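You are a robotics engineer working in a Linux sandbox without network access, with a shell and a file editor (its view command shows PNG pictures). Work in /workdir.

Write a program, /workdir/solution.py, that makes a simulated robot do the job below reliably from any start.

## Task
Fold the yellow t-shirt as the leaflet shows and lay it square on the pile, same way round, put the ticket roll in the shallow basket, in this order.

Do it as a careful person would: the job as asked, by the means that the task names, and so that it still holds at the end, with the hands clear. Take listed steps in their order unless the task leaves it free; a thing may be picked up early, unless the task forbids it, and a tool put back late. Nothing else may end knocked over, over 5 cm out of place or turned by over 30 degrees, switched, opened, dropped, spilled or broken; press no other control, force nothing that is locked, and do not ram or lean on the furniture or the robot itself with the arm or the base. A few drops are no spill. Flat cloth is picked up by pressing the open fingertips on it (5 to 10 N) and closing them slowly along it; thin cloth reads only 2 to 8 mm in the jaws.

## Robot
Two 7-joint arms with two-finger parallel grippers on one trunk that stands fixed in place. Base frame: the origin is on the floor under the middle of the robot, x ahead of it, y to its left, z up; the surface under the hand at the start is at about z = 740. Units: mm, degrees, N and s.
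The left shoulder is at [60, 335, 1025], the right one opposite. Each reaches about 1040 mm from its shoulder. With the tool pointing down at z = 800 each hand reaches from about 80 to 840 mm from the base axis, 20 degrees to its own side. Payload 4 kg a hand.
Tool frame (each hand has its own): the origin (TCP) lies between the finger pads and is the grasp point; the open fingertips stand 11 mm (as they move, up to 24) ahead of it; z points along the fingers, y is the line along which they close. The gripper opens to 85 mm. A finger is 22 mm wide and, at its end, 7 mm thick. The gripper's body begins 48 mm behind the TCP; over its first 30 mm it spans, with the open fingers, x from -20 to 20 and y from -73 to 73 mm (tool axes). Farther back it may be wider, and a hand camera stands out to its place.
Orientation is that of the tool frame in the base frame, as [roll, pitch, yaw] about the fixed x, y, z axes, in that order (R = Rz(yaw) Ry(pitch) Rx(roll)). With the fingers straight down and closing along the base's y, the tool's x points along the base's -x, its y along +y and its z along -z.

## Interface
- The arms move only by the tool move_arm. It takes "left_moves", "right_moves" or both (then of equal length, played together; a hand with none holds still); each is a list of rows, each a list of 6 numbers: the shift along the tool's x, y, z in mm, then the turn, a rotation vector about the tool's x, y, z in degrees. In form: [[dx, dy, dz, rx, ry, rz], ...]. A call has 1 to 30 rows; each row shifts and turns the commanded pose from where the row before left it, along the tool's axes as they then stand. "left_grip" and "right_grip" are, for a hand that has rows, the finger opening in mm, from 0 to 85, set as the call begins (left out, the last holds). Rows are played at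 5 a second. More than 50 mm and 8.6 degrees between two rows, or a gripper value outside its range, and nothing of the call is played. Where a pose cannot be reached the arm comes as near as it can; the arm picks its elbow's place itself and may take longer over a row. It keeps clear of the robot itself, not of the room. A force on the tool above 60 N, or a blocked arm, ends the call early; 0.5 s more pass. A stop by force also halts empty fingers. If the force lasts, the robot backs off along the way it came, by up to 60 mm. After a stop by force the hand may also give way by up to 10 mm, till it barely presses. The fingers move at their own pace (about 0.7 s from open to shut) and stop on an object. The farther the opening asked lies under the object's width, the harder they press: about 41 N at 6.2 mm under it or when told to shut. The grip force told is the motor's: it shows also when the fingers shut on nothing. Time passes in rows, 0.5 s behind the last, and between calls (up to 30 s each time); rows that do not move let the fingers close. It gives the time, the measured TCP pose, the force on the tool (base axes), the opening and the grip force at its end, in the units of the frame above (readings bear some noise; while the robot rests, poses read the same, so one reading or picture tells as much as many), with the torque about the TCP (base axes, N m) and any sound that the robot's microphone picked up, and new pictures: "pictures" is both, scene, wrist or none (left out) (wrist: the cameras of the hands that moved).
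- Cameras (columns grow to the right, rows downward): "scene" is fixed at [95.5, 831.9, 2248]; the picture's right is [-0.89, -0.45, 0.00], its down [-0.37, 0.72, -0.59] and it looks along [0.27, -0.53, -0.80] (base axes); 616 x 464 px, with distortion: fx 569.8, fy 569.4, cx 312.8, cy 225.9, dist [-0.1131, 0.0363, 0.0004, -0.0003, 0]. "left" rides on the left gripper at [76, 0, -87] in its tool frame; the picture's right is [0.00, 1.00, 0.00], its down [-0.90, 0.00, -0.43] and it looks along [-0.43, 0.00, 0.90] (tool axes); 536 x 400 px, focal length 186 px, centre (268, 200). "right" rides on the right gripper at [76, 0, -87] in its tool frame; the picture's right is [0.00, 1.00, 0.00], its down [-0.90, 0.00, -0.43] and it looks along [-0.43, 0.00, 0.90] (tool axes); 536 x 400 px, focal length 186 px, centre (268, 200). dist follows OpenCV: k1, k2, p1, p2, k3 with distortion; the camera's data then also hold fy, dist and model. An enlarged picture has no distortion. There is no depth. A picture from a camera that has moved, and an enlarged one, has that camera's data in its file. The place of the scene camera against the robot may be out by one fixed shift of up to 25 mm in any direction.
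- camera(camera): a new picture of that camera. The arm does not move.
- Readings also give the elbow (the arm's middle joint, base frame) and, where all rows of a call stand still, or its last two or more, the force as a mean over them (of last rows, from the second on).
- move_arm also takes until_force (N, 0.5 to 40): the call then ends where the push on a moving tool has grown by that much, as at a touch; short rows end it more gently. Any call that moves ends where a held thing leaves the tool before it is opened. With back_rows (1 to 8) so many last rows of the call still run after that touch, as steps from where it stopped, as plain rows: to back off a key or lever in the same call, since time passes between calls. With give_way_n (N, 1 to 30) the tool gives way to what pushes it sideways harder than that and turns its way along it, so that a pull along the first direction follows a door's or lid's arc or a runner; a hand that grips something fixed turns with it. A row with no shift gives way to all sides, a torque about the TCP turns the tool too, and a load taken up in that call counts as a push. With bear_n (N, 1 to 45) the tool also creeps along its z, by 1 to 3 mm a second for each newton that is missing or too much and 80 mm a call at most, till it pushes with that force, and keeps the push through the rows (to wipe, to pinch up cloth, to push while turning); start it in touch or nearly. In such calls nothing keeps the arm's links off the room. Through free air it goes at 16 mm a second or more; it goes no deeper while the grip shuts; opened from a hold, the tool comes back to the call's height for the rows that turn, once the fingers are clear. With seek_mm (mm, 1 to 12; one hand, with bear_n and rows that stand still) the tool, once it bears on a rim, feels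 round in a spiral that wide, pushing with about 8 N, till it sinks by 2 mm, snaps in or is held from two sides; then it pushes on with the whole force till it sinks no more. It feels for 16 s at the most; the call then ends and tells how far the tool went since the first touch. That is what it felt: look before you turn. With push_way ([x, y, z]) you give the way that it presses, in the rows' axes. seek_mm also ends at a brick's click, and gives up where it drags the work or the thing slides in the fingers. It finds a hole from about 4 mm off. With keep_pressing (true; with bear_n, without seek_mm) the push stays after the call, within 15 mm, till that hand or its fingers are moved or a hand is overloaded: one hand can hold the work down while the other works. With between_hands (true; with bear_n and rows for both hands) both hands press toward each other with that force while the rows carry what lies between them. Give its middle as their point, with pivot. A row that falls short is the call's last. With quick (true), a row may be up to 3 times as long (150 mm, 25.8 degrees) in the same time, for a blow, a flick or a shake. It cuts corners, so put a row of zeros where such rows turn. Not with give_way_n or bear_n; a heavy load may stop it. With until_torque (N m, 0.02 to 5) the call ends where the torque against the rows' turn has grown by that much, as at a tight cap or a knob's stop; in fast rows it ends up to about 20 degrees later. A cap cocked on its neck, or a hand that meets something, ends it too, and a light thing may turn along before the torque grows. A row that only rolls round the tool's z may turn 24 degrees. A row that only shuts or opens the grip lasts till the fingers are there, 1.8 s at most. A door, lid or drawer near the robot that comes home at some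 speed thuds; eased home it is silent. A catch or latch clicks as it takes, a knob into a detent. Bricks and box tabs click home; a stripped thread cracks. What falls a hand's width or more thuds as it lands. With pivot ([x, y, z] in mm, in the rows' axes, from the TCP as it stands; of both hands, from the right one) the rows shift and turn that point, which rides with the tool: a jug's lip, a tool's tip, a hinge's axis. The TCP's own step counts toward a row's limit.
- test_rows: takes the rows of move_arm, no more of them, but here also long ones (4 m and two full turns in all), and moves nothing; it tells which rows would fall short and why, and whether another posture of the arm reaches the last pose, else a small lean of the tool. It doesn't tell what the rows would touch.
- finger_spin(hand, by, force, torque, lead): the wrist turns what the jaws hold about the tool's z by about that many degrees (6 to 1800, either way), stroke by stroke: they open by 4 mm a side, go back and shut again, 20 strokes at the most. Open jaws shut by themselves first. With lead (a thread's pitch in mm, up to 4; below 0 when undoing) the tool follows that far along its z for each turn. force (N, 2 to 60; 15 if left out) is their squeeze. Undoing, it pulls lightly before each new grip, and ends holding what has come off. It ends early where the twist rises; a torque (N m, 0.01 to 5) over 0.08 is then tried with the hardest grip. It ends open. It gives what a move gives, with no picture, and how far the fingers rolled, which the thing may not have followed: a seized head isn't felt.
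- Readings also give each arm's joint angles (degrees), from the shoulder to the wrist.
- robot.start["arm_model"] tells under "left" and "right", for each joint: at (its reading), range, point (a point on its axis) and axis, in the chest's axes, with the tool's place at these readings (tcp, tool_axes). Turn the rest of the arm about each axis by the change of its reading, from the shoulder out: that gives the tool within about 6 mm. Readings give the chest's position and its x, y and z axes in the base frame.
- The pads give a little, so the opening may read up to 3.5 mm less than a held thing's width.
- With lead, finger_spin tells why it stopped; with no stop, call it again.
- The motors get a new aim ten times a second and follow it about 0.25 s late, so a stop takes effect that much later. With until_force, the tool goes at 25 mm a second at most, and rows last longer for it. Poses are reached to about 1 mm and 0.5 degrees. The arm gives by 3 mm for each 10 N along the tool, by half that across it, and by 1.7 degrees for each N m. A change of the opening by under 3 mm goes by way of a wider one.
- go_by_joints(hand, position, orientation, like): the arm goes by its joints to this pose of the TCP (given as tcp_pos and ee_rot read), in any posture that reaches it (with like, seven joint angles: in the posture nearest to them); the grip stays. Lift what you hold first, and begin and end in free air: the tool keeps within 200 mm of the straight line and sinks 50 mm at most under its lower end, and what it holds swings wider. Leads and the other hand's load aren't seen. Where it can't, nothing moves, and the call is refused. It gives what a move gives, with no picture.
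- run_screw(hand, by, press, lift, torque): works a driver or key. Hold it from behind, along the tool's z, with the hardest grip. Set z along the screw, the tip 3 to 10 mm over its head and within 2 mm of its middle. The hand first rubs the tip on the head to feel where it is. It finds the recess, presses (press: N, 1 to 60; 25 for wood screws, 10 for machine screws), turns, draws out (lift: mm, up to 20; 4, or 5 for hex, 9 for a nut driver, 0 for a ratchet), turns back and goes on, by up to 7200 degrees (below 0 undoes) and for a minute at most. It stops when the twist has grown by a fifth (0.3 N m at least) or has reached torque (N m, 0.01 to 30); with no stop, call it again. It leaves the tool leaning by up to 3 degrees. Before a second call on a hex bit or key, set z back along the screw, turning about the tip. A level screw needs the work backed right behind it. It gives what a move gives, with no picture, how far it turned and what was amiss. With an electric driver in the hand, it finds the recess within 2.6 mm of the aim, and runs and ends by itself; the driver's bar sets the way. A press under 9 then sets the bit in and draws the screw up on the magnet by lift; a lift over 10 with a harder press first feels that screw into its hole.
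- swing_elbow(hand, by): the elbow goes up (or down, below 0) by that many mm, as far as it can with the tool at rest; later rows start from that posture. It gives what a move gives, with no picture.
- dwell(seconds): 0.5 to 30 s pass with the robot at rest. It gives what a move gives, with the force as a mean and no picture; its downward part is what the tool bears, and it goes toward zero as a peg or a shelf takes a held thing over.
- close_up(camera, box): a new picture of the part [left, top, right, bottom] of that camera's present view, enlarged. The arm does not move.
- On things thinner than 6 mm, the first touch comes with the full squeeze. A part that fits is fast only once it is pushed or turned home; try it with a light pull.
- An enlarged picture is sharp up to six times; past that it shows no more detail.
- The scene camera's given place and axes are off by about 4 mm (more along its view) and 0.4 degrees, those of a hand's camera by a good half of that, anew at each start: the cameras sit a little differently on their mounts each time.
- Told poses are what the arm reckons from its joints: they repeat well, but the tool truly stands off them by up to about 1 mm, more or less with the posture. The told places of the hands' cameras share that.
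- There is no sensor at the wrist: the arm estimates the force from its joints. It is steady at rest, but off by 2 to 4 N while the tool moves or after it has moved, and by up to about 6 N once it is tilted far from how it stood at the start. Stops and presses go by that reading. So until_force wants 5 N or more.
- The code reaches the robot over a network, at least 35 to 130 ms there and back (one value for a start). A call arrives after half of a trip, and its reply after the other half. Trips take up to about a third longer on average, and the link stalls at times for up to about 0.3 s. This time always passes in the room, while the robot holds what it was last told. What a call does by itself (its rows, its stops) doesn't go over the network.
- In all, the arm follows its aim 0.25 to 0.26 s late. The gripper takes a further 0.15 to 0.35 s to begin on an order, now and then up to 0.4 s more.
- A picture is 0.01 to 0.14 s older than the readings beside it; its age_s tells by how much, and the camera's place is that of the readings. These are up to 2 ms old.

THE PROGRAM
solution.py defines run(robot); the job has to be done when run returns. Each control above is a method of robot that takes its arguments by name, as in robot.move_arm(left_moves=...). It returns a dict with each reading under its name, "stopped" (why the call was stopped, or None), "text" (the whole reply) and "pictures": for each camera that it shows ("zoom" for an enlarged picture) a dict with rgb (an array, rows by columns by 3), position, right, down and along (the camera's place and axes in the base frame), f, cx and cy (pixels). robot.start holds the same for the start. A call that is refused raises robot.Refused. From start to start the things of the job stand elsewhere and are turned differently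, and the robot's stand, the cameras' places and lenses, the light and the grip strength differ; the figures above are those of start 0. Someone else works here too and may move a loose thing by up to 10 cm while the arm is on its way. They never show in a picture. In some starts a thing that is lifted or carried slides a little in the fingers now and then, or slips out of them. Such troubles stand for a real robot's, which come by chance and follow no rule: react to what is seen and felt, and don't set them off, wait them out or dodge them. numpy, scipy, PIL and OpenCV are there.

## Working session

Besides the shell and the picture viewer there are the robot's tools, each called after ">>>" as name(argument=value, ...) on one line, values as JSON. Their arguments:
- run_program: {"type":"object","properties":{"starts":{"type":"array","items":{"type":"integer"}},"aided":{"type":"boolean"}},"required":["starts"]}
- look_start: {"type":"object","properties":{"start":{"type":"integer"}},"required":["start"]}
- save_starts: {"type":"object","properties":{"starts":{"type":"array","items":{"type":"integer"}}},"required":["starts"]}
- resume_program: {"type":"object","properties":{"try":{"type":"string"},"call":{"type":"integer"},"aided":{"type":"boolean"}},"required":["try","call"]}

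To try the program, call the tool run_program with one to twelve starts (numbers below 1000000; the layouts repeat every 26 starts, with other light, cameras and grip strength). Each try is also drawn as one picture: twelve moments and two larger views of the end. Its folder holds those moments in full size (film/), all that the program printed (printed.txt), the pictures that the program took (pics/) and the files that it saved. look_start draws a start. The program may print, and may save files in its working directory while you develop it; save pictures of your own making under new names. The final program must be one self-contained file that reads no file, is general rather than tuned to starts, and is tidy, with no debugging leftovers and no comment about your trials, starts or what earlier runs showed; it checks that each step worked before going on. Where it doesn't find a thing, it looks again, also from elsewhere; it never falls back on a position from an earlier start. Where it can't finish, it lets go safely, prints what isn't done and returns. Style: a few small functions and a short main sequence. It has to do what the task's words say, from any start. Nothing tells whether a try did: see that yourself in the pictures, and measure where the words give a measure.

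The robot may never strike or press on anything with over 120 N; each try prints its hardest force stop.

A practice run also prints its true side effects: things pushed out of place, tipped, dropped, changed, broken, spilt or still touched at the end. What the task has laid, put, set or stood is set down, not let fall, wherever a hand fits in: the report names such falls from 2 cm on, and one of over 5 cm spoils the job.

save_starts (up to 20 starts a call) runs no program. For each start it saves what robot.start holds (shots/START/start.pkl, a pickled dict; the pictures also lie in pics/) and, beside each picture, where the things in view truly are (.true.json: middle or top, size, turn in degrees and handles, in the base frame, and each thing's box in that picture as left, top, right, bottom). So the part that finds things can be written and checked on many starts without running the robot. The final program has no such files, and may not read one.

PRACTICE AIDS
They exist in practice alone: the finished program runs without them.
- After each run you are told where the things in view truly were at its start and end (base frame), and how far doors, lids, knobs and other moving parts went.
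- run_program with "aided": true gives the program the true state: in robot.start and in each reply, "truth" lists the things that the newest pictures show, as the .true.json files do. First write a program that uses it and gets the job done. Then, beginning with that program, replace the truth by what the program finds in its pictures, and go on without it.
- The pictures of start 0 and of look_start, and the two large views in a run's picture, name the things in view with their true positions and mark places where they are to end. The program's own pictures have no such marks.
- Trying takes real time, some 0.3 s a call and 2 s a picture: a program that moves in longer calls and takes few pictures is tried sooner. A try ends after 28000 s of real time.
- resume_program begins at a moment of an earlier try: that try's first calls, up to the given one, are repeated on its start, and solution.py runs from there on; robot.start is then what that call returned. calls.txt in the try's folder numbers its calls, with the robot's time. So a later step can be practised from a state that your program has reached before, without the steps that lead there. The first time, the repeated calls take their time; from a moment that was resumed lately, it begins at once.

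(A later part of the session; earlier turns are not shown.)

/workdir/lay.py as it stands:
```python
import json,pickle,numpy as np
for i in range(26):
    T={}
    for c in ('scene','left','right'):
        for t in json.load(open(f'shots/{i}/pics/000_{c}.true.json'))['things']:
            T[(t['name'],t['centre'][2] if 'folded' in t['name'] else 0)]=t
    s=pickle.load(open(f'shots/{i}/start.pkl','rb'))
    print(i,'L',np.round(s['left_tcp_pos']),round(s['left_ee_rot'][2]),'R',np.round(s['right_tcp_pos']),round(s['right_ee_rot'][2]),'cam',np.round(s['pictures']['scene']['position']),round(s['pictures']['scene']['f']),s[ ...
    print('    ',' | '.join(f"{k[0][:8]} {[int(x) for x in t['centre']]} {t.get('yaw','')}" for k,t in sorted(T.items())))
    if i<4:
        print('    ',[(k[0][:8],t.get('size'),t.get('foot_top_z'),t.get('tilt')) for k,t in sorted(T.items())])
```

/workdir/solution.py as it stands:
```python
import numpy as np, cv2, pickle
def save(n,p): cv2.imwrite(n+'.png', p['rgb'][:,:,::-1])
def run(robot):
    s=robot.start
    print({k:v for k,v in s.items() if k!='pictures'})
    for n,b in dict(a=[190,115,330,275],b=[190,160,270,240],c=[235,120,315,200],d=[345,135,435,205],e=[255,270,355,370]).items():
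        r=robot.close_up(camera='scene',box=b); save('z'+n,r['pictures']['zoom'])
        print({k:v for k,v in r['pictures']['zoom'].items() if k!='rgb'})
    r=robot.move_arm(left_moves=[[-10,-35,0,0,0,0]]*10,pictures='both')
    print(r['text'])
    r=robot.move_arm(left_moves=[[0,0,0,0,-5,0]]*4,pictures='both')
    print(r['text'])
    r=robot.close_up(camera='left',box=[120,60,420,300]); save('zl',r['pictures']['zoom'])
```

```bash
cd /workdir; sed -i "s/t\['centre'\]\]} {t/t.get('centre',[])]} {t/; s/range(26)/range(11,26)/" lay.py; python3 lay.py | sed 's/185.6.*//' ; cat shots/11/pics/000_scene.true.json | head -c 1500
cat > topview.py <<'E'
import pickle,numpy as np,cv2
def proj(p,P):
    d=P-p['position']; z=d@p['along']; x=d@p['right']/z; y=d@p['down']/z
    if 'dist' in p:
        k1,k2,p1,p2,k3=p['dist']; r=x*x+y*y; g=1+k1*r+k2*r*r+k3*r**3
        x,y=x*g+2*p1*x*y+p2*(r+2*x*x),y*g+p1*(r+2*y*y)+2*p2*x*y
    return np.where(z>0,p['f']*x+p['cx'],-1).astype('f4'),(p.get('fy',p['f'])*y+p['cy']).astype('f4')
X,Y=np.meshgrid(np.arange(1150,150,-5.),np.arange(700,-950,-5.),indexing='ij')
P=np.stack([X,Y,X*0+740],-1)
ims=[]
for i in range(26):
    s=pickle.load(open(f'shots/{i}/start.pkl','rb'))
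    p=s['pictures']['scene']; im=cv2.remap(p['rgb'],*proj(p,P),1)
    best=X*0+1e9
    for c in('left','right'):
        p=s['pictures'][c];u,v=proj(p,P);d=abs(u-268);m=(u>0)&(u<535)&(v>0)&(v<225)&(d<best);best[m]=d[m]
        im[m]=cv2.remap(p['rgb'],u,v,1)[m]
    im=im[:,:,::-1].copy();cv2.putText(im,str(i),(3,15),0,.5,(0,0,255),2);cv2.line(im,(140,0),(140,200),(0,255,0));cv2.line(im,(0,170),(330,170),(0,255,0));ims.append(im)
ims+=[im*0]*4
cv2.imwrite('pics/tops.png',np.vstack([np.hstack(ims[i*5:i*5+5]) for i in range(6)]))
E
python3 topview.py
```

```text
11 L [ 454.  433. 1080.] -180 R [ 451.  -86. 1073.] 180 cam [  51.  828. 1297.] 465 
     folded y [496, -304, 750] -83.0 | folded y [485, -316, 771] -81.0 | leaflet [785, 30, 873] -91.0 | raffle l [780, 425, 790] -88.0 | shallow  [493, 369, 770] -81.0 | shirt ba [] -81.0 | ticket r [757, -353, 755] 52.0 | yellow t [503, 369, 782] 
12 L [ 411.  206. 1082.] 180 R [ 489. -238. 1018.] -180 cam [ 150.  590. 1897.] 522 
     shallow  [627, 152, 770] -55.0 | ticket r [779, -462, 755] 144.0 | yellow t [635, 157, 782] 
13 L [ 453.  434. 1113.] 180 R [ 374.  -38. 1043.] -180 cam [   3. -568. 2033.] 570 
     folded y [434, -367, 750] -90.0 | folded y [423, -372, 771] -88.0 | raffle l [780, 425, 890] -92.0 | shallow  [457, 367, 770] -77.0 | ticket r [771, -386, 755] 131.0 | yellow t [467, 368, 782] 
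14 L [ 461.  288. 1014.] -180 R [ 448. -104. 1099.] 180 cam [ 150. -655. 1614.] 556 
     raffle l [780, 375, 790] -88.0 | shallow  [530, 267, 770] -115.0 | shirt ba [] -115.0 | ticket r [677, -499, 755] 151.0 | yellow t [538, 262, 782] 
15 L [ 418.  533. 1101.] -180 R [ 520. -450. 1065.] -180 cam [-234. 1035. 1969.] 471 
     leaflet [738, 383, 873] -95.0 | mint che [730, -197, 790] -89.0 | raffle l [730, 775, 890] -92.0 | shallow  [399, 735, 770] -106.0 | ticket r [719, -46, 755] 128.0 | yellow t [407, 732, 782] 
16 L [ 490.  371. 1118.] -180 R [ 452. -595. 1070.] 180 cam [ 182.  384. 1730.] 376 
     folded y [532, -494, 750] -93.0 | folded y [522, -497, 771] -91.0 | mint che [780, -647, 790] -89.0 | raffle l [780, 325, 790] -88.0 | shallow  [508, 267, 770] -114.0 | ticket r [774, -386, 755] 98.0 | yellow t [516, 262, 782] 
17 L [ 458.  412. 1050.] 180 R [ 376.   18. 1113.] 180 cam [ -33.  705. 1406.] 446 
     raffle l [780, 425, 790] -88.0 | shallow  [464, 391, 770] -108.0 | ticket r [617, -170, 755] 45.0 | yellow t [473, 387, 782] 
18 L [ 401.  225. 1109.] -180 R [ 326. -553. 1093.] -180 cam [ 224.   -2. 1822.] 436 
     folded y [447, -584, 750] -89.0 | folded y [435, -590, 771] -86.0 | raffle l [780, 275, 890] -92.0 | shallow  [488, 194, 770] -112.0 | ticket r [756, -443, 755] 165.0 | yellow t [496, 190, 782] 
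19 L [ 484.  495. 1082.] 180 R [ 376.   16. 1048.] -180 cam [-156.  788. 1823.] 564 
     folded y [473, -287, 750] -116.0 | folded y [464, -292, 771] -113.0 | raffle l [780, 525, 790] -88.0 | shallow  [481, 459, 770] -99.0 | ticket r [748, -164, 755] -102.0 | yellow t [490, 457, 782] 
20 L [ 485.  438. 1085.] -180 R [ 375.  -26. 1015.] -180 cam [  84.  828. 1261.] 473 
     raffle l [830, 375, 890] -92.0 | shallow  [510, 339, 770] -104.0 | ticket r [735, -346, 755] -173.0 | yellow t [519, 336, 782] 
21 L [ 483.  577. 1016.] -180 R [ 372.   55. 1043.] -180 cam [   7.  835. 1467.] 422 
     leaflet [768, 114, 873] -88.0 | raffle l [900, 525, 890] -92.0 | shallow  [454, 466, 770] -62.0 | ticket r [634, -263, 755] 66.0 | yellow t [463, 470, 782] 
22 L [ 454.  300. 1086.] -180 R [ 454.  -71. 1056.] 180 cam [  -7. 1158. 1370.] 570 
     folded y [468, -410, 771] -85.0 | leaflet [798, 50, 873] -90.0 | raffle l [780, 425, 890] -92.0 | shallow  [529, 324, 770] -62.0 | ticket r [662, -434, 755] 65.0 | yellow t [537, 328, 782] 
23 L [ 414.  198. 1101.] 180 R [ 436. -145. 1120.] 180 cam [  30.  918. 2277.] 570 
     shallow  [533, 289, 770] -98.0 | ticket r [717, -504, 755] -107.0 | yellow t [543, 287, 782] 
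24 L [ 472.  490. 1016.] -180 R [ 374.  -45. 1060.] -180 cam [  51. -388. 1736.] 438 
     folded y [452, -342, 750] -91.0 | folded y [442, -346, 771] -89.0 | raffle l [780, 425, 790] -88.0 | shallow  [466, 398, 770] -78.0 | ticket r [694, -410, 755] 29.0 | yellow t [476, 399, 782] 
25 L [ 418.  348. 1121.] -180 R [ 374.  -39. 1090.] 180 cam [ 387. -691. 1475.] 478 
     shallow  [566, 310, 770] -119.0 | ticket r [746, -325, 755] 72.0 | yellow t [574, 305, 782] 
{"time_s": 0.0, "things": [{"name": "yellow t-shirt", "centre": [503.0, 369.0, 782.0], "corners": [[401.0, 378.0, 746.0], [501.0, 272.0, 761.0], [596.0, 372.0, 805.0], [476.0, 466.0, 752.0]], "top_z": 867.0, "own_corners": [[490.0, 332.0, 746.0], [492.0, 391.0, 745.0], [466.0, 449.0, 745.0], [558.0, 325.0, 745.0]], "lies_open": 0.17, "neck": [487.0, 412.0, 796.0], "box": [194, 256, 298, 363]}, {"name": "ticket roll", "centre": [757.0, -353.0, 755.0], "size": [54.0, 51.0, 30.0], "yaw": 52.0, "tilt": 0, "foot_top_z": [740.0, 770.0], "box": [322, 154, 340, 170]}, {"name": "shirt basket", "top": [493.0, 369.0, 744.0], "size": [230.0, 200.0], "yaw": -81.0}, {"name": "shallow basket", "centre": [493.0, 369.0, 770.0], "size": [236.0, 206.0, 60.0], "yaw": -81.0, "tilt": 0, "foot_top_z": [740.0, 800.0], "box": [159, 257, 327, 393]}, {"name": "raffle lollipop carton", "centre": [780.0, 425.0, 890.0], "size": [150.0, 100.0, 100.0], "yaw": -92.0, "tilt": 0, "foot_top_z": [840.0, 940.0], "box": [44, 181, 157, 278]}, {"name": "folded yellow t-shirt", "centre": [485.0, -316.0, 771.0], "size": [189.0, 229.0, 21.0], "yaw": -81.0, "tilt": 0, "foot_top_z": [761.0, 782.0], "box": [365, 163, 450, 199]}, {"name": "folded yellow t-shirt", "centre": [496.0, -304.0, 750.0], "size": [189.0, 229.0, 21.0], "yaw": -83.0, "tilt": 0, "foot_top_z":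 [738.0, 762.0], "box": [361, 175, 446, 208]}, {"name": "leaflet", "centre": [785.0, 30.0, 873.0], "size": [420.0, 193.0, 265.0], "yaw": -91.0, "tilt": 0, "foot_t
```

View /workdir/pics/tops.png

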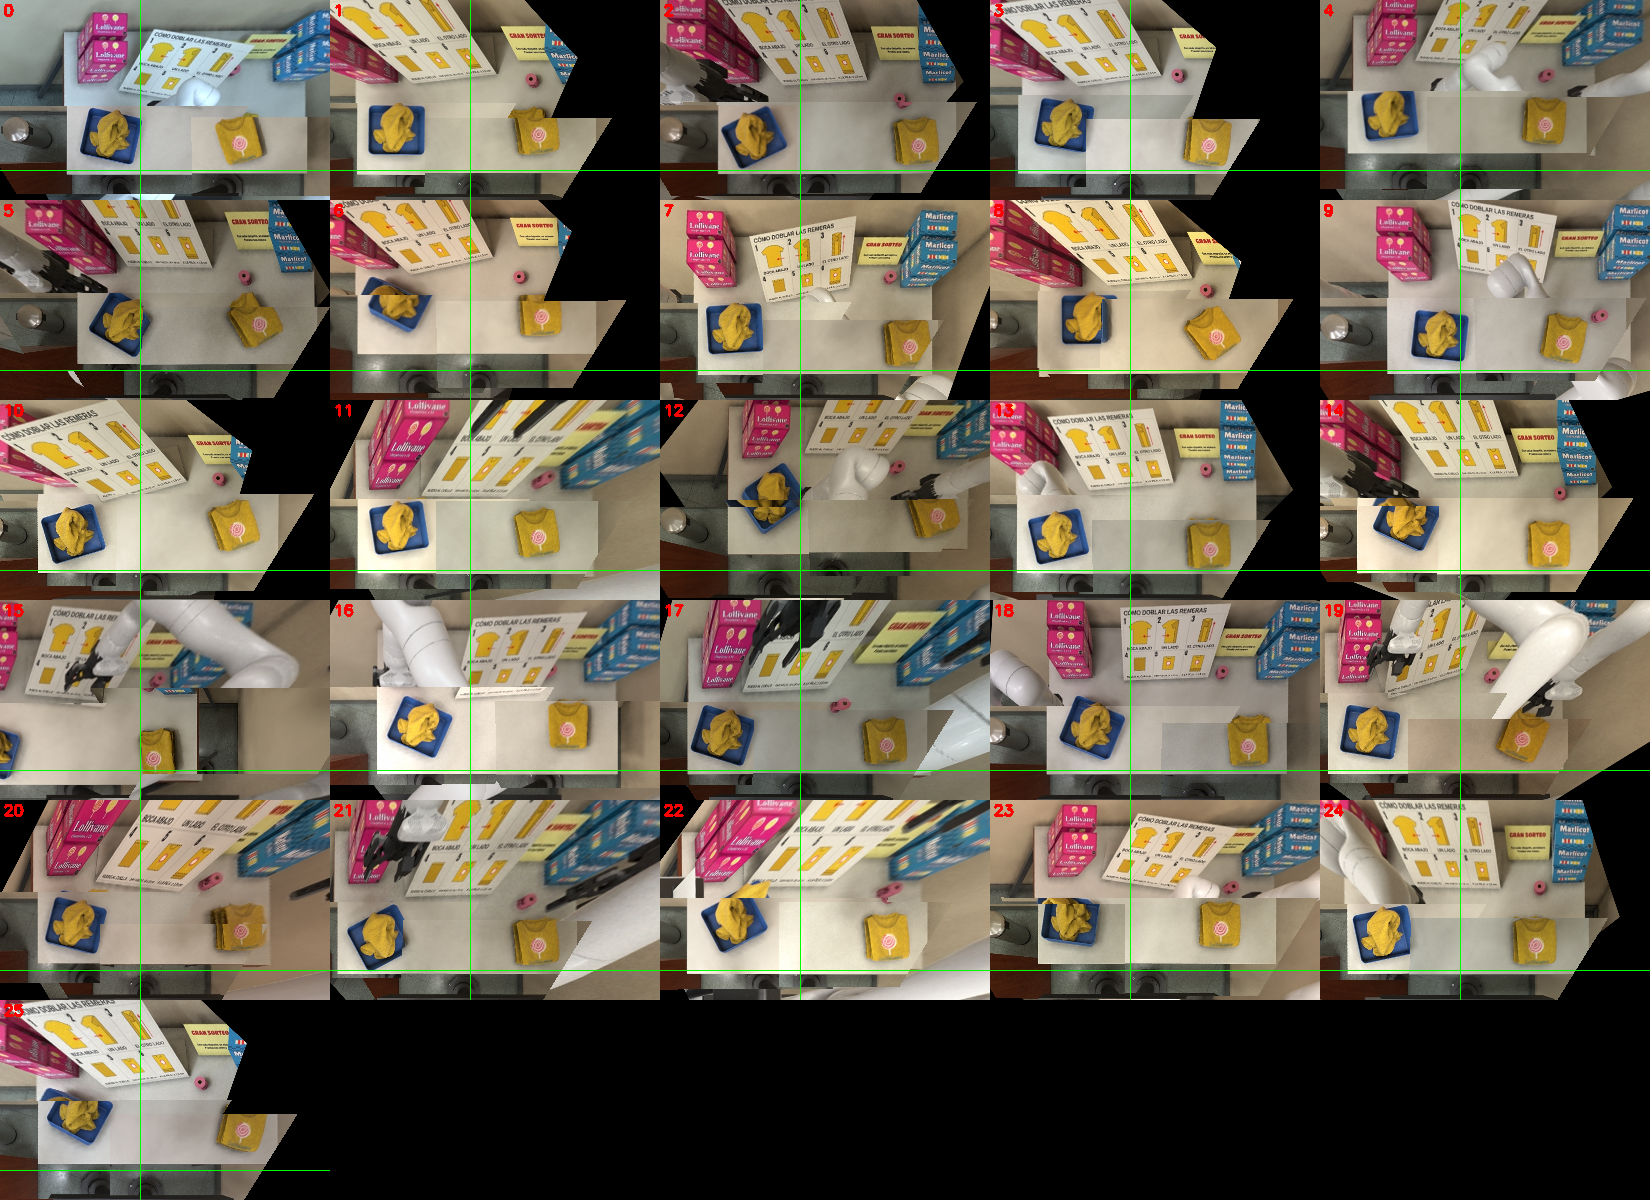

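```bash
cd /workdir; which gcc g++ cc clang rustc go tcc; python3 --version; pip list 2>/dev/null; lscpu | grep -E "Model name|Flags" | cut -c1-1500; df -h /workdir /tmp
```

```text
Python 3.13.15
Filesystem      Size  Used Avail Use% Mounted on
/dev/vda        252G  1.5G   80G   2% /
/dev/vda        252G  1.5G   80G   2% /which: no gcc in (/usr/local/sbin:/usr/local/bin:/usr/sbin:/usr/bin:/sbin:/bin)
which: no g++ in (/usr/local/sbin:/usr/local/bin:/usr/sbin:/usr/bin:/sbin:/bin)
which: no cc in (/usr/local/sbin:/usr/local/bin:/usr/sbin:/usr/bin:/sbin:/bin)
which: no clang in (/usr/local/sbin:/usr/local/bin:/usr/sbin:/usr/bin:/sbin:/bin)
which: no rustc in (/usr/local/sbin:/usr/local/bin:/usr/sbin:/usr/bin:/sbin:/bin)
which: no go in (/usr/local/sbin:/usr/local/bin:/usr/sbin:/usr/bin:/sbin:/bin)
which: no tcc in (/usr/local/sbin:/usr/local/bin:/usr/sbin:/usr/bin:/sbin:/bin)
bash: lscpu: command not found
```

View /workdir/runs/001_start0/ze.png

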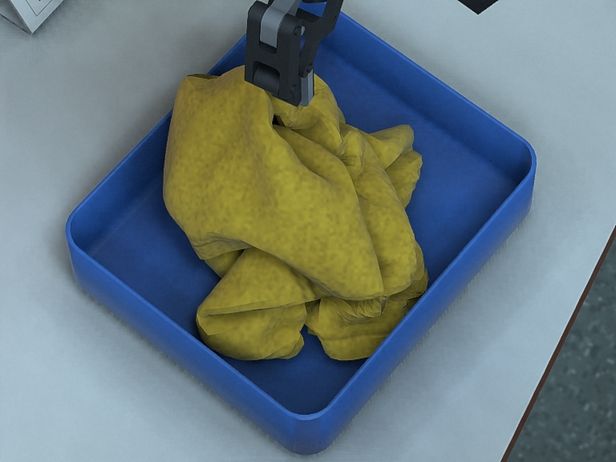

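View /workdir/runs/001_start0/zd.png

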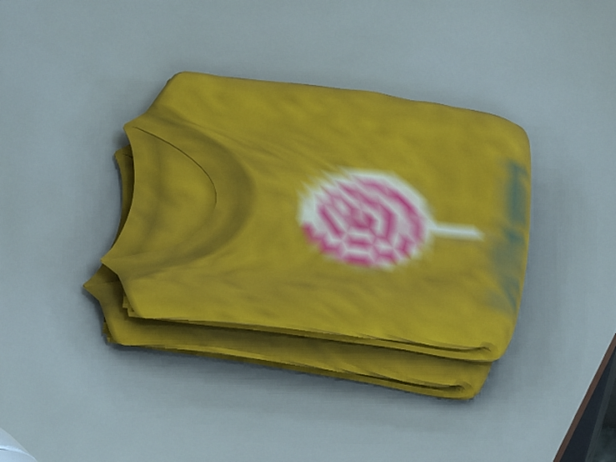

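```bash
mkdir -p /workdir/dev; cd /workdir; cat > dev/base.py <<'E'
import numpy as np, cv2, time, pickle
from scipy.spatial.transform import Rotation as Rot
TABLE=740.
def unit(v):
    v=np.asarray(v,float); return v/np.linalg.norm(v)
def frame(z,x):
    z=unit(z); x=np.asarray(x,float); x=unit(x-z*(x@z)); return np.column_stack([x,np.cross(z,x),z])
def down(yaw=180.):
    a=np.radians(yaw); return frame([0,0,-1],[np.cos(a),np.sin(a),0])
class Bot:
    def __init__(s,robot):
        s.r=robot; s.now=robot.start; s.t0=time.time(); s.n=0
    def pose(s,h):
        return np.array(s.now[h+'_tcp_pos'],float),Rot.from_euler('xyz',s.now[h+'_ee_rot'],degrees=True).as_matrix()
    def call(s,**k):
        s.now=s.r.move_arm(**k); s.log(); return s.now
    def log(s):
        n=s.now
        print(f"[{time.time()-s.t0:.0f}s real {n['clock']}]",*[f"{h[0]} {np.round(n[h+'_tcp_pos']).astype(int)} F{n[h+'_ft_force']} w{n[h+'_grip_width']}" for h in('left','right')],n['stopped'] or '',[l[:150] for l in n['text'].split('\n') if 'reach' in l or 'sound' in l] or '')
    def go(s,left=None,right=None,step=45.,turn=8.,hold=0,**k):
        ways={h:(w if isinstance(w,list) else [w]) for h,w in(('left',left),('right',right)) if w is not None}
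        cur={h:s.pose(h) for h in ways}; rows={h:[] for h in ways}
        for i in range(max(map(len,ways.values()))):
            seg={}
            for h,w in ways.items():
                p,R=w[min(i,len(w)-1)]; p=np.asarray(p,float); R=cur[h][1] if R is None else R
                seg[h]=(p-cur[h][0],Rot.from_matrix(cur[h][1].T@R).as_rotvec(degrees=True),p,R)
            n=max(1,*[int(np.ceil(max(np.linalg.norm(d)/step,np.linalg.norm(r)/turn))) for d,r,_,_ in seg.values()])
            for h,(d,r,p,R1) in seg.items():
                R=cur[h][1]; dR=Rot.from_rotvec(r/n,degrees=True).as_matrix()
                for _ in range(n):
                    rows[h].append([*map(float,R.T@d/n),*map(float,r/n)]); R=R@dR
                cur[h]=(p,R1)
        for h in rows: rows[h]+=[[0]*6]*hold
        N=len(next(iter(rows.values())))
        for i in range(0,N,30):
            s.call(**{h+'_moves':r[i:i+30] for h,r in rows.items()},**k)
            if s.now['stopped']: break
        return s.now
    def by(s,left=None,right=None,**k):
        return s.go(**{h:(s.pose(h)[0]+d,None) for h,d in(('left',left),('right',right)) if d is not None},**k)
    def grip(s,left=None,right=None,n=1,**k):
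        for h,w in(('left',left),('right',right)):
            if w is not None: k[h+'_moves']=[[0]*6]*n; k[h+'_grip']=w
        return s.call(**k)
    def joints(s,h,p,R,**k):
        s.now=s.r.go_by_joints(hand=h,position=[float(x) for x in p],orientation=[float(x) for x in Rot.from_matrix(R).as_euler('xyz',degrees=True)],**k); s.log()
    def pic(s,c,box=None):
        r=s.r.camera(camera=c) if box is None else s.r.close_up(camera=c,box=box)
        for t in r.get('truth',[]):
            if t['name']=='yellow t-shirt': print('   truth',t['own_corners'],t['neck'],t['lies_open'])
        return r['pictures'][c if box is None else 'zoom']
E
cat > dev/mont.py <<'E'
import sys,glob,cv2,numpy as np,os
def mont(files,cols=3,w=536,h=400,out='/workdir/pics/m.png'):
    ims=[]
    for f in files:
        a=cv2.imread(f); k=min(w/a.shape[1],h/a.shape[0]); a=cv2.resize(a,None,fx=k,fy=k,interpolation=cv2.INTER_AREA)[:h,:w]
        b=np.zeros((h,w,3),'u1'); b[:a.shape[0],:a.shape[1]]=a
        cv2.putText(b,os.path.basename(f)[:-4],(3,14),0,.45,(0,0,255),1); ims.append(b)
    while len(ims)%cols: ims.append(ims[0]*0)
    cv2.imwrite(out,np.vstack([np.hstack(ims[i:i+cols]) for i in range(0,len(ims),cols)]))
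if __name__=='__main__':
    d=sorted(glob.glob('/workdir/runs/*'))[-1] if len(sys.argv)<2 or sys.argv[1]=='-' else glob.glob(f'/workdir/runs/{sys.argv[1]}*')[0]
    pat=sys.argv[2] if len(sys.argv)>2 else 'pics/*.png'
    fs=[f for f in sorted(glob.glob(d+'/'+pat)) if not os.path.basename(f).startswith('000_')]
    cols=int(sys.argv[3]) if len(sys.argv)>3 else 3; w=int(sys.argv[4]) if len(sys.argv)>4 else 480
    h=int(sys.argv[5]) if len(sys.argv)>5 else w*3//4
    print(d,len(fs)); mont(fs,cols,w,h)
E
cat dev/base.py - > solution.py <<'E'
def run(robot):
    b=Bot(robot); D=down()
    b.go(left=([510,383,900],D),left_grip=60)
    b.go(left=([510,383,815],D),step=20)
    b.grip(left=0)
    b.go(left=([510,383,1250],D),step=30)
    b.pic('scene'); b.pic('left')
    b.go(left=([460,100,1250],D),right=([400,-200,1020],frame([0,1,-.3],[0,0,1])),step=30)
    b.pic('scene'); b.pic('right')
    print(b.now['text'])
E
```

```text
(no output)
```

>>> run_program(starts=[1], aided=true)

```text
start 1: the program ran to its end; ended at 13 s after 9 calls; force stops 0; side effects: prize tee is still touched; picture: runs/004_start1/film.png
truly, at the start (base frame, mm): yellow t-shirt middle [495.0, 383.0, 782.0], its own corners (two of the hem, then the upper outer ends) [[476.0, 349.0, 746.0], [488.0, 407.0, 745.0], [472.0, 467.0, 745.0], [542.0, 331.0, 745.0]], the middle of its top edge [486.0, 427.0, 796.0], 18% lying open; ticket roll middle [735.0, -332.0, 755.0], turned -91.0 degrees; shallow basket middle [486.0, 384.0, 770.0], turned -90.0 degrees; raffle lollipop carton middle [780.0, 425.0, 890.0], turned -92.0 degrees; raffle lollipop carton middle [780.0, 425.0, 790.0], turned -88.0 degrees; folded yellow t-shirt middle [489.0, -315.0, 771.0], turned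 -82.0 degrees; folded yellow t-shirt middle [501.0, -305.0, 750.0], turned -85.0 degrees
truly, at the end (base frame, mm): yellow t-shirt middle [502.0, 291.0, 1142.0], its own corners (two of the hem, then the upper outer ends) [[508.0, 266.0, 961.0], [491.0, 324.0, 1000.0], [478.0, 341.0, 1116.0], [587.0, 275.0, 1063.0]], the middle of its top edge [461.0, 312.0, 1206.0], 12% lying open; ticket roll middle [735.0, -332.0, 755.0], turned -91.0 degrees; shirt basket top [486.0, 384.0, 744.0], turned -90.0 degrees; folded yellow t-shirt middle [489.0, -315.0, 771.0], turned -82.0 degrees; folded yellow t-shirt middle [501.0, -305.0, 750.0], turned -85.0 degrees
[1s real 1.4] l [510 383 900] F[0.1, 0.6, -0.3] w60.3 r [ 375  -19 1056] F[-0.6, 0.3, -0.5] w85.1  
[15s real 3.1] l [510 383 815] F[0.6, 0.9, 1.1] w60.3 r [ 375  -19 1056] F[-2.2, -1.0, -0.4] w85.1  
[45s real 5.7] l [510 383 815] F[0.4, 0.3, 1.0] w8.1 r [ 375  -19 1056] F[-2.2, -0.2, 0.4] w85.1  
[103s real 10.9] l [ 509  382 1248] F[-0.5, 1.2, -1.0] w8.1 r [ 375  -19 1056] F[-1.0, -1.3, 0.0] w85.1  
   truth [[520.0, 342.0, 963.0], [502.0, 406.0, 1000.0], [496.0, 429.0, 1115.0], [603.0, 367.0, 1063.0]] [478.0, 402.0, 1206.0] 0.13
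   truth [[518.0, 343.0, 963.0], [502.0, 407.0, 1000.0], [496.0, 428.0, 1115.0], [602.0, 367.0, 1063.0]] [478.0, 402.0, 1206.0] 0.13
[123s real 12.8] l [ 493  291 1248] F[0.3, 0.8, 0.0] w8.1 r [ 384  -83 1042] F[-1.3, -0.7, 1.2] w85.1  ['left hand out of reach, approached as far as the arm can: row 5 (row 5: joint 6, 7 at its end (1 is at the shoulder); short by 11.0 mm and 0.0 degrees']
   truth [[504.0, 256.0, 962.0], [488.0, 319.0, 1000.0], [478.0, 339.0, 1115.0], [590.0, 282.0, 1063.0]] [461.0, 312.0, 1206.0] 0.13
   truth [[507.0, 265.0, 961.0], [490.0, 323.0, 1000.0], [478.0, 341.0, 1116.0], [588.0, 277.0, 1063.0]] [461.0, 312.0, 1206.0] 0.12
clock: 12.8
left_tcp_pos: [493.3, 291.3, 1248.5]
left_ee_rot: [-180.0, 0.2, 179.9]
left_ft_force: [0.3, 0.8, 0.0]
left_wrist_torque: [-0.17, 0.31, 0.04]
left_grip_width: 8.1
left_finger_force: 16.2
left_joint angles: [21.7, 22.2, 35.0, 43.0, -14.2, 117.5, -175.4]
left_elbow: [213.0, 275.9, 1413.0]
left hand out of reach, approached as far as the arm can: row 5 (row 5: joint 6, 7 at its end (1 is at the shoulder); short by 11.0 mm and 0.0 degrees)
right_tcp_pos: [383.8, -83.1, 1042.5]
right_ee_rot: [164.3, -24.1, 155.3]
right_ft_force: [-1.3, -0.7, 1.2]
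right_wrist_torque: [0.06, -0.07, -0.08]
right_grip_width: 85.1
right_finger_force: 0.0
right_joint angles: [18.3, 17.0, 2.4, 94.0, -28.9, 78.5, 144.2]
right_elbow: [178.9, -295.9, 1427.1]
left joints allow a turn about the tool's z of: [360.0, 0.0]
right joints allow a turn about the tool's z of: [350.0, -30.0]
chest position: [-0.0, 0.1, 1024.8]
chest axes: [[1.0, 0.0, 0.0], [0.0, 1.0, 0.0], [0.0, 0.0, 1.0]]
```

```bash
cd /workdir; grep -v "^[a-z]" runs/002*/printed.txt; python3 dev/mont.py - 'pics/*.png' 2 600
```

```text
/workdir/runs/004_start1 4grep: runs/002*/printed.txt: No such file or directory
```

View /workdir/pics/m.png

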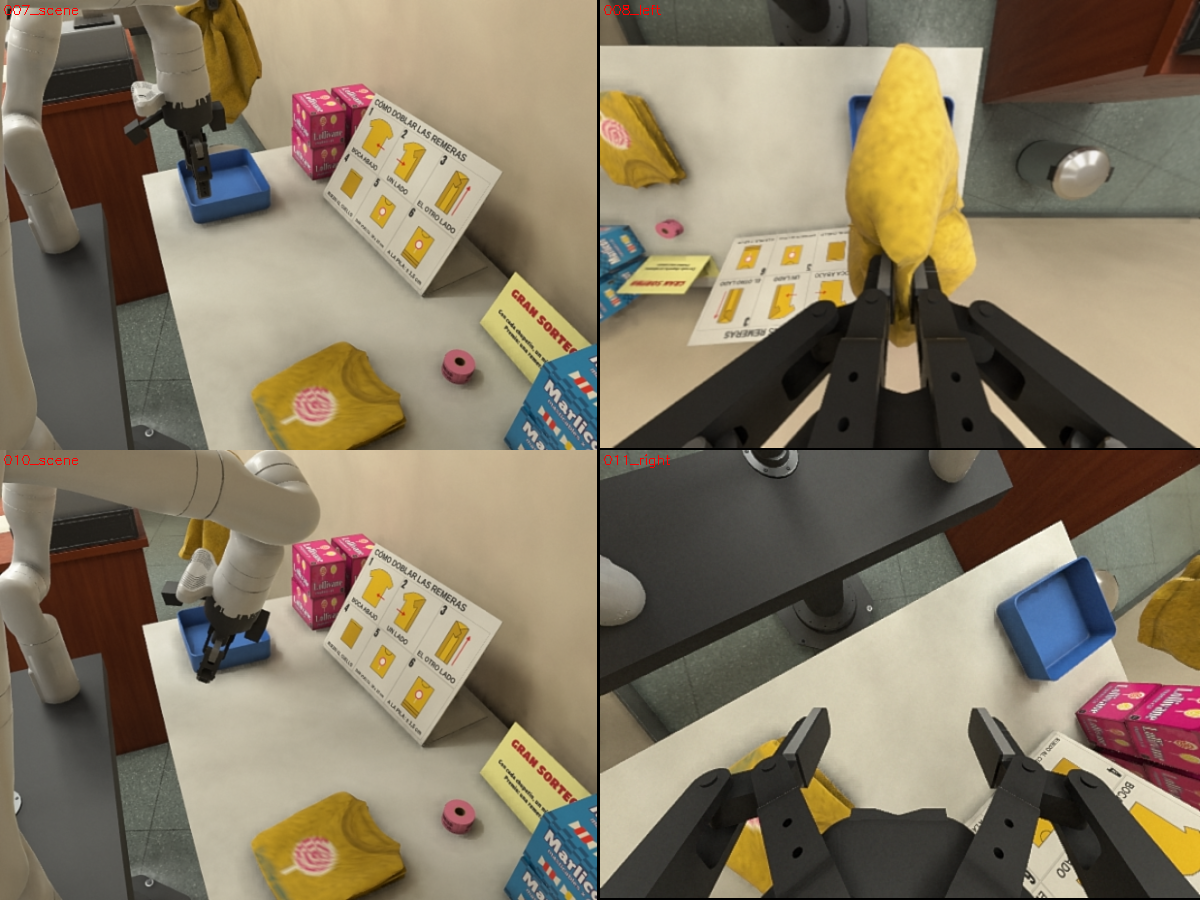

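```bash
cd /workdir; cat > dev/kin.py <<'E'
import numpy as np,pickle,cv2
from scipy.spatial.transform import Rotation as Rot
def rv(v): return cv2.Rodrigues(np.asarray(v,float))[0]
class Arm:
    def __init__(s,start,h):
        m=start['arm_model'][h]; s.at=np.radians(m['at']); s.q=s.at.copy(); s.lim=np.radians(m['range'])
        c=np.array(start['chest position']); s.P=np.array(m['point'])+c; s.A=np.array(m['axis']); s.A/=np.linalg.norm(s.A,axis=1)[:,None]
        s.tcp=np.array(m['tcp'])+c; s.R=Rot.from_matrix(np.array(m['tool_axes']).T).as_matrix()
    def fk(s,q):
        R=np.eye(3);t=np.zeros(3);P=np.zeros((7,3));A=P.copy()
        for i in range(7):
            P[i]=R@s.P[i]+t;A[i]=R@s.A[i]; R=R@rv(s.A[i]*(q[i]-s.at[i])); t=P[i]-R@s.P[i]
        return R@s.tcp+t,R@s.R,P,A
    def ik(s,p,R,q,it=25,null=.5):
        q=q.copy()
        for k in range(it):
            p0,R0,P,A=s.fk(q); e=np.r_[(p-p0)/300,cv2.Rodrigues(R@R0.T)[0].ravel()]
            if k>4 and np.abs(e).max()<3e-4: break
            J=np.vstack([np.cross(A,p0-P).T/300,A.T]); w=np.ones(7)
            m=np.radians(25); g=np.clip(s.lim[:,0]+m-q,0,None)-np.clip(q-s.lim[:,1]+m,0,None)
            for _ in range(2):
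                Jw=J*w; Ji=Jw.T@np.linalg.inv(Jw@Jw.T+1e-4*np.eye(6)); dq=Ji@e
                if k<3: dq+=w*(np.eye(7)-Ji@Jw)@g*null*.3
                bad=((q+dq<s.lim[:,0])|(q+dq>s.lim[:,1]))&((q-s.lim[:,0]<1e-3)|(s.lim[:,1]-q<1e-3))
                if not bad.any(): break
                w[bad]=0
            dq*=min(1,.3/max(np.abs(dq).max(),1e-9)); q=np.clip(q+dq,*s.lim.T)
        p0,R0,P,A=s.fk(q)
        return q,np.linalg.norm(p-p0),np.degrees(np.linalg.norm(cv2.Rodrigues(R@R0.T)[0]))
class Refused(Exception): pass
class Dry:
    Refused=Refused
    def __init__(s,i,q=None):
        st=pickle.load(open(f'/workdir/shots/{i%26}/start.pkl','rb')); s.arm={h:Arm(st,h) for h in('left','right')}; s.t=0; s.w=dict(left=85,right=85)
        if q:
            for h in q: s.arm[h].q=np.radians(q[h])
        s.start=st; s.start={**st,**s.read()}
    def read(s,text=''):
        d=dict(clock=round(s.t,1),stopped=None,text=text,pictures={**s.start['pictures'],'zoom':s.start['pictures']['left']})
        for h,a in s.arm.items():
            p,R,P,_=a.fk(a.q); d[h+'_tcp_pos']=list(p); d[h+'_ee_rot']=list(Rot.from_matrix(R).as_euler('xyz',degrees=True)); d[h+'_ft_force']=np.degrees(a.q).round().astype(int).tolist(); d[h+'_grip_width']=s.w[h]; d[h+'_joint angles']=list(np.degrees(a.q))
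        return d
    def move_arm(s,**k):
        hs=[h for h in s.arm if h+'_moves' in k]; cur={h:s.arm[h].fk(s.arm[h].q)[:2] for h in hs}; text=''
        for h in hs: s.w[h]=max(4,k.get(h+'_grip',s.w[h]))
        for i in range(len(k[hs[0]+'_moves'])):
            s.t+=.2
            for h in hs:
                r=np.array(k[h+'_moves'][i],float);p,R=cur[h];cur[h]=p,R=p+R@r[:3],R@rv(np.radians(r[3:])); a=s.arm[h]
                a.q,e,er=a.ik(p,R,a.q)
                if e>3 or er>2: text+=f'{h} out of reach row {i} {e:.0f} {er:.0f}\n'
            if text: break
        s.t+=.7
        return s.read(text)
    def go_by_joints(s,hand,position,orientation,like=None):
        a=s.arm[hand]; a.q,e,er=a.ik(np.array(position),Rot.from_euler('xyz',orientation,degrees=True).as_matrix(),a.q if like is None else np.radians(like),100); s.t+=3
        return s.read(f'{hand} out of reach joints' if e>3 or er>2 else '')
    def camera(s,**k): return s.read()
    close_up=dwell=camera
E
cat > dev/dry.py <<'E'
import sys; sys.path[:0]=['/workdir','/workdir/dev']
import kin,solution
solution.run(kin.Dry(int(sys.argv[1]),eval(sys.argv[2]) if len(sys.argv)>2 else None))
E
cat dev/base.py - > solution.py <<'E'
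import os
def ticket(n):
    for i in range(99):
        try: os.mkdir(f'/tmp/tk_{n}_{i}'); return i
        except FileExistsError: pass
def aim(az,el,roll=0):
    a,e=np.radians([az,el]); z=[np.cos(a)*np.cos(e),np.sin(a)*np.cos(e),np.sin(e)]
    return frame(z,[-np.cos(a)*np.sin(e),-np.sin(a)*np.sin(e),np.cos(e)])@Rot.from_euler('z',roll,degrees=True).as_matrix()
def run(robot):
    b=Bot(robot); k=ticket('a')%4; print('variant',k,time.ctime(),os.getcwd())
    like=[0,20,0,90,0,70,0]
    b.joints('left',[430,384,1000],down(0),like=like)
    b.joints('right',[450,-250,1050],aim(80,-20,90),like=[-30,20,0,110,80,70,0])
    b.pic('left',[168,30,368,230]); b.pic('right')
    x,y,z,yaw=[(474,455,765,90),(528,332,765,45),(486,427,790,0),(462,322,765,90)][k]
    b.go(left=([x,y,890],down(yaw)),left_grip=45)
    b.go(left=([x,y,z+8],None),step=30)
    b.grip(left=0)
    b.go(left=[([x,y,1050],None),([500,120,1290],aim(-20,-30,-yaw))])
    b.pic('right');b.pic('right',[60,0,476,312])
    b.go(left=([500,120,1290],aim(-80,-30,-yaw)))
    b.pic('right',[60,0,476,312])
    print(time.ctime())
E
for i in 1 2 ; do python3 dev/dry.py 1; done; rm -r /tmp/tk_*
```

```text
variant 0 Wed Dec 23 13:37:39 2026 /workdir
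[0s real 3] l [ 430  384 1000] F[-7, 12, 2, 102, 0, 66, 9] w85 r [ 376  -19 1056] F[42, 19, -3, 82, 1, 79, 135] w85  
[0s real 6] l [ 430  384 1000] F[-7, 12, 2, 102, 0, 66, 9] w85 r [ 450 -250 1050] F[-46, 30, -20, 112, -57, 80, 49] w85  
[0s real 9.1] l [474 455 890] F[-3, 27, 20, 103, -12, 51, -62] w45 r [ 450 -250 1050] F[-46, 30, -20, 112, -57, 80, 49] w85  
[0s real 10.6] l [474 455 773] F[-7, 40, 15, 109, -18, 33, -57] w45 r [ 450 -250 1050] F[-46, 30, -20, 112, -57, 80, 49] w85  
[0s real 11.5] l [474 455 773] F[-7, 40, 15, 109, -18, 33, -57] w4 r [ 450 -250 1050] F[-46, 30, -20, 112, -57, 80, 49] w85  
[0s real 15.6] l [ 500  120 1290] F[17, -13, -11, 101, 10, 33, -104] w4 r [ 450 -250 1050] F[-46, 30, -20, 112, -57, 80, 49] w85  
[0s real 17.9] l [ 500  120 1290] F[39, 17, 66, 79, -76, 105, 4] w4 r [ 450 -250 1050] F[-46, 30, -20, 112, -57, 80, 49] w85  
Wed Dec 23 13:37:39 2026
variant 1 Wed Dec 23 13:37:39 2026 /workdir
[0s real 3] l [ 430  384 1000] F[-7, 12, 2, 102, 0, 66, 9] w85 r [ 376  -19 1056] F[42, 19, -3, 82, 1, 79, 135] w85  
[0s real 6] l [ 430  384 1000] F[-7, 12, 2, 102, 0, 66, 9] w85 r [ 450 -250 1050] F[-46, 30, -20, 112, -57, 80, 49] w85  
[0s real 7.9] l [528 332 890] F[5, 31, 9, 96, -5, 54, -40] w45 r [ 450 -250 1050] F[-46, 30, -20, 112, -57, 80, 49] w85  
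[0s real 9.4] l [528 332 773] F[4, 42, 7, 102, -8, 36, -38] w45 r [ 450 -250 1050] F[-46, 30, -20, 112, -57, 80, 49] w85  
[0s real 10.3] l [528 332 773] F[4, 42, 7, 102, -8, 36, -38] w4 r [ 450 -250 1050] F[-46, 30, -20, 112, -57, 80, 49] w85  
[0s real 14.0] l [ 500  120 1290] F[19, -13, -9, 101, 11, 33, -60] w4 r [ 450 -250 1050] F[-46, 30, -20, 112, -57, 80, 49] w85  
[0s real 16.3] l [ 500  120 1290] F[40, 18, 69, 79, -77, 106, 50] w4 r [ 450 -250 1050] F[-46, 30, -20, 112, -57, 80, 49] w85  
Wed Dec 23 13:37:39 2026
```

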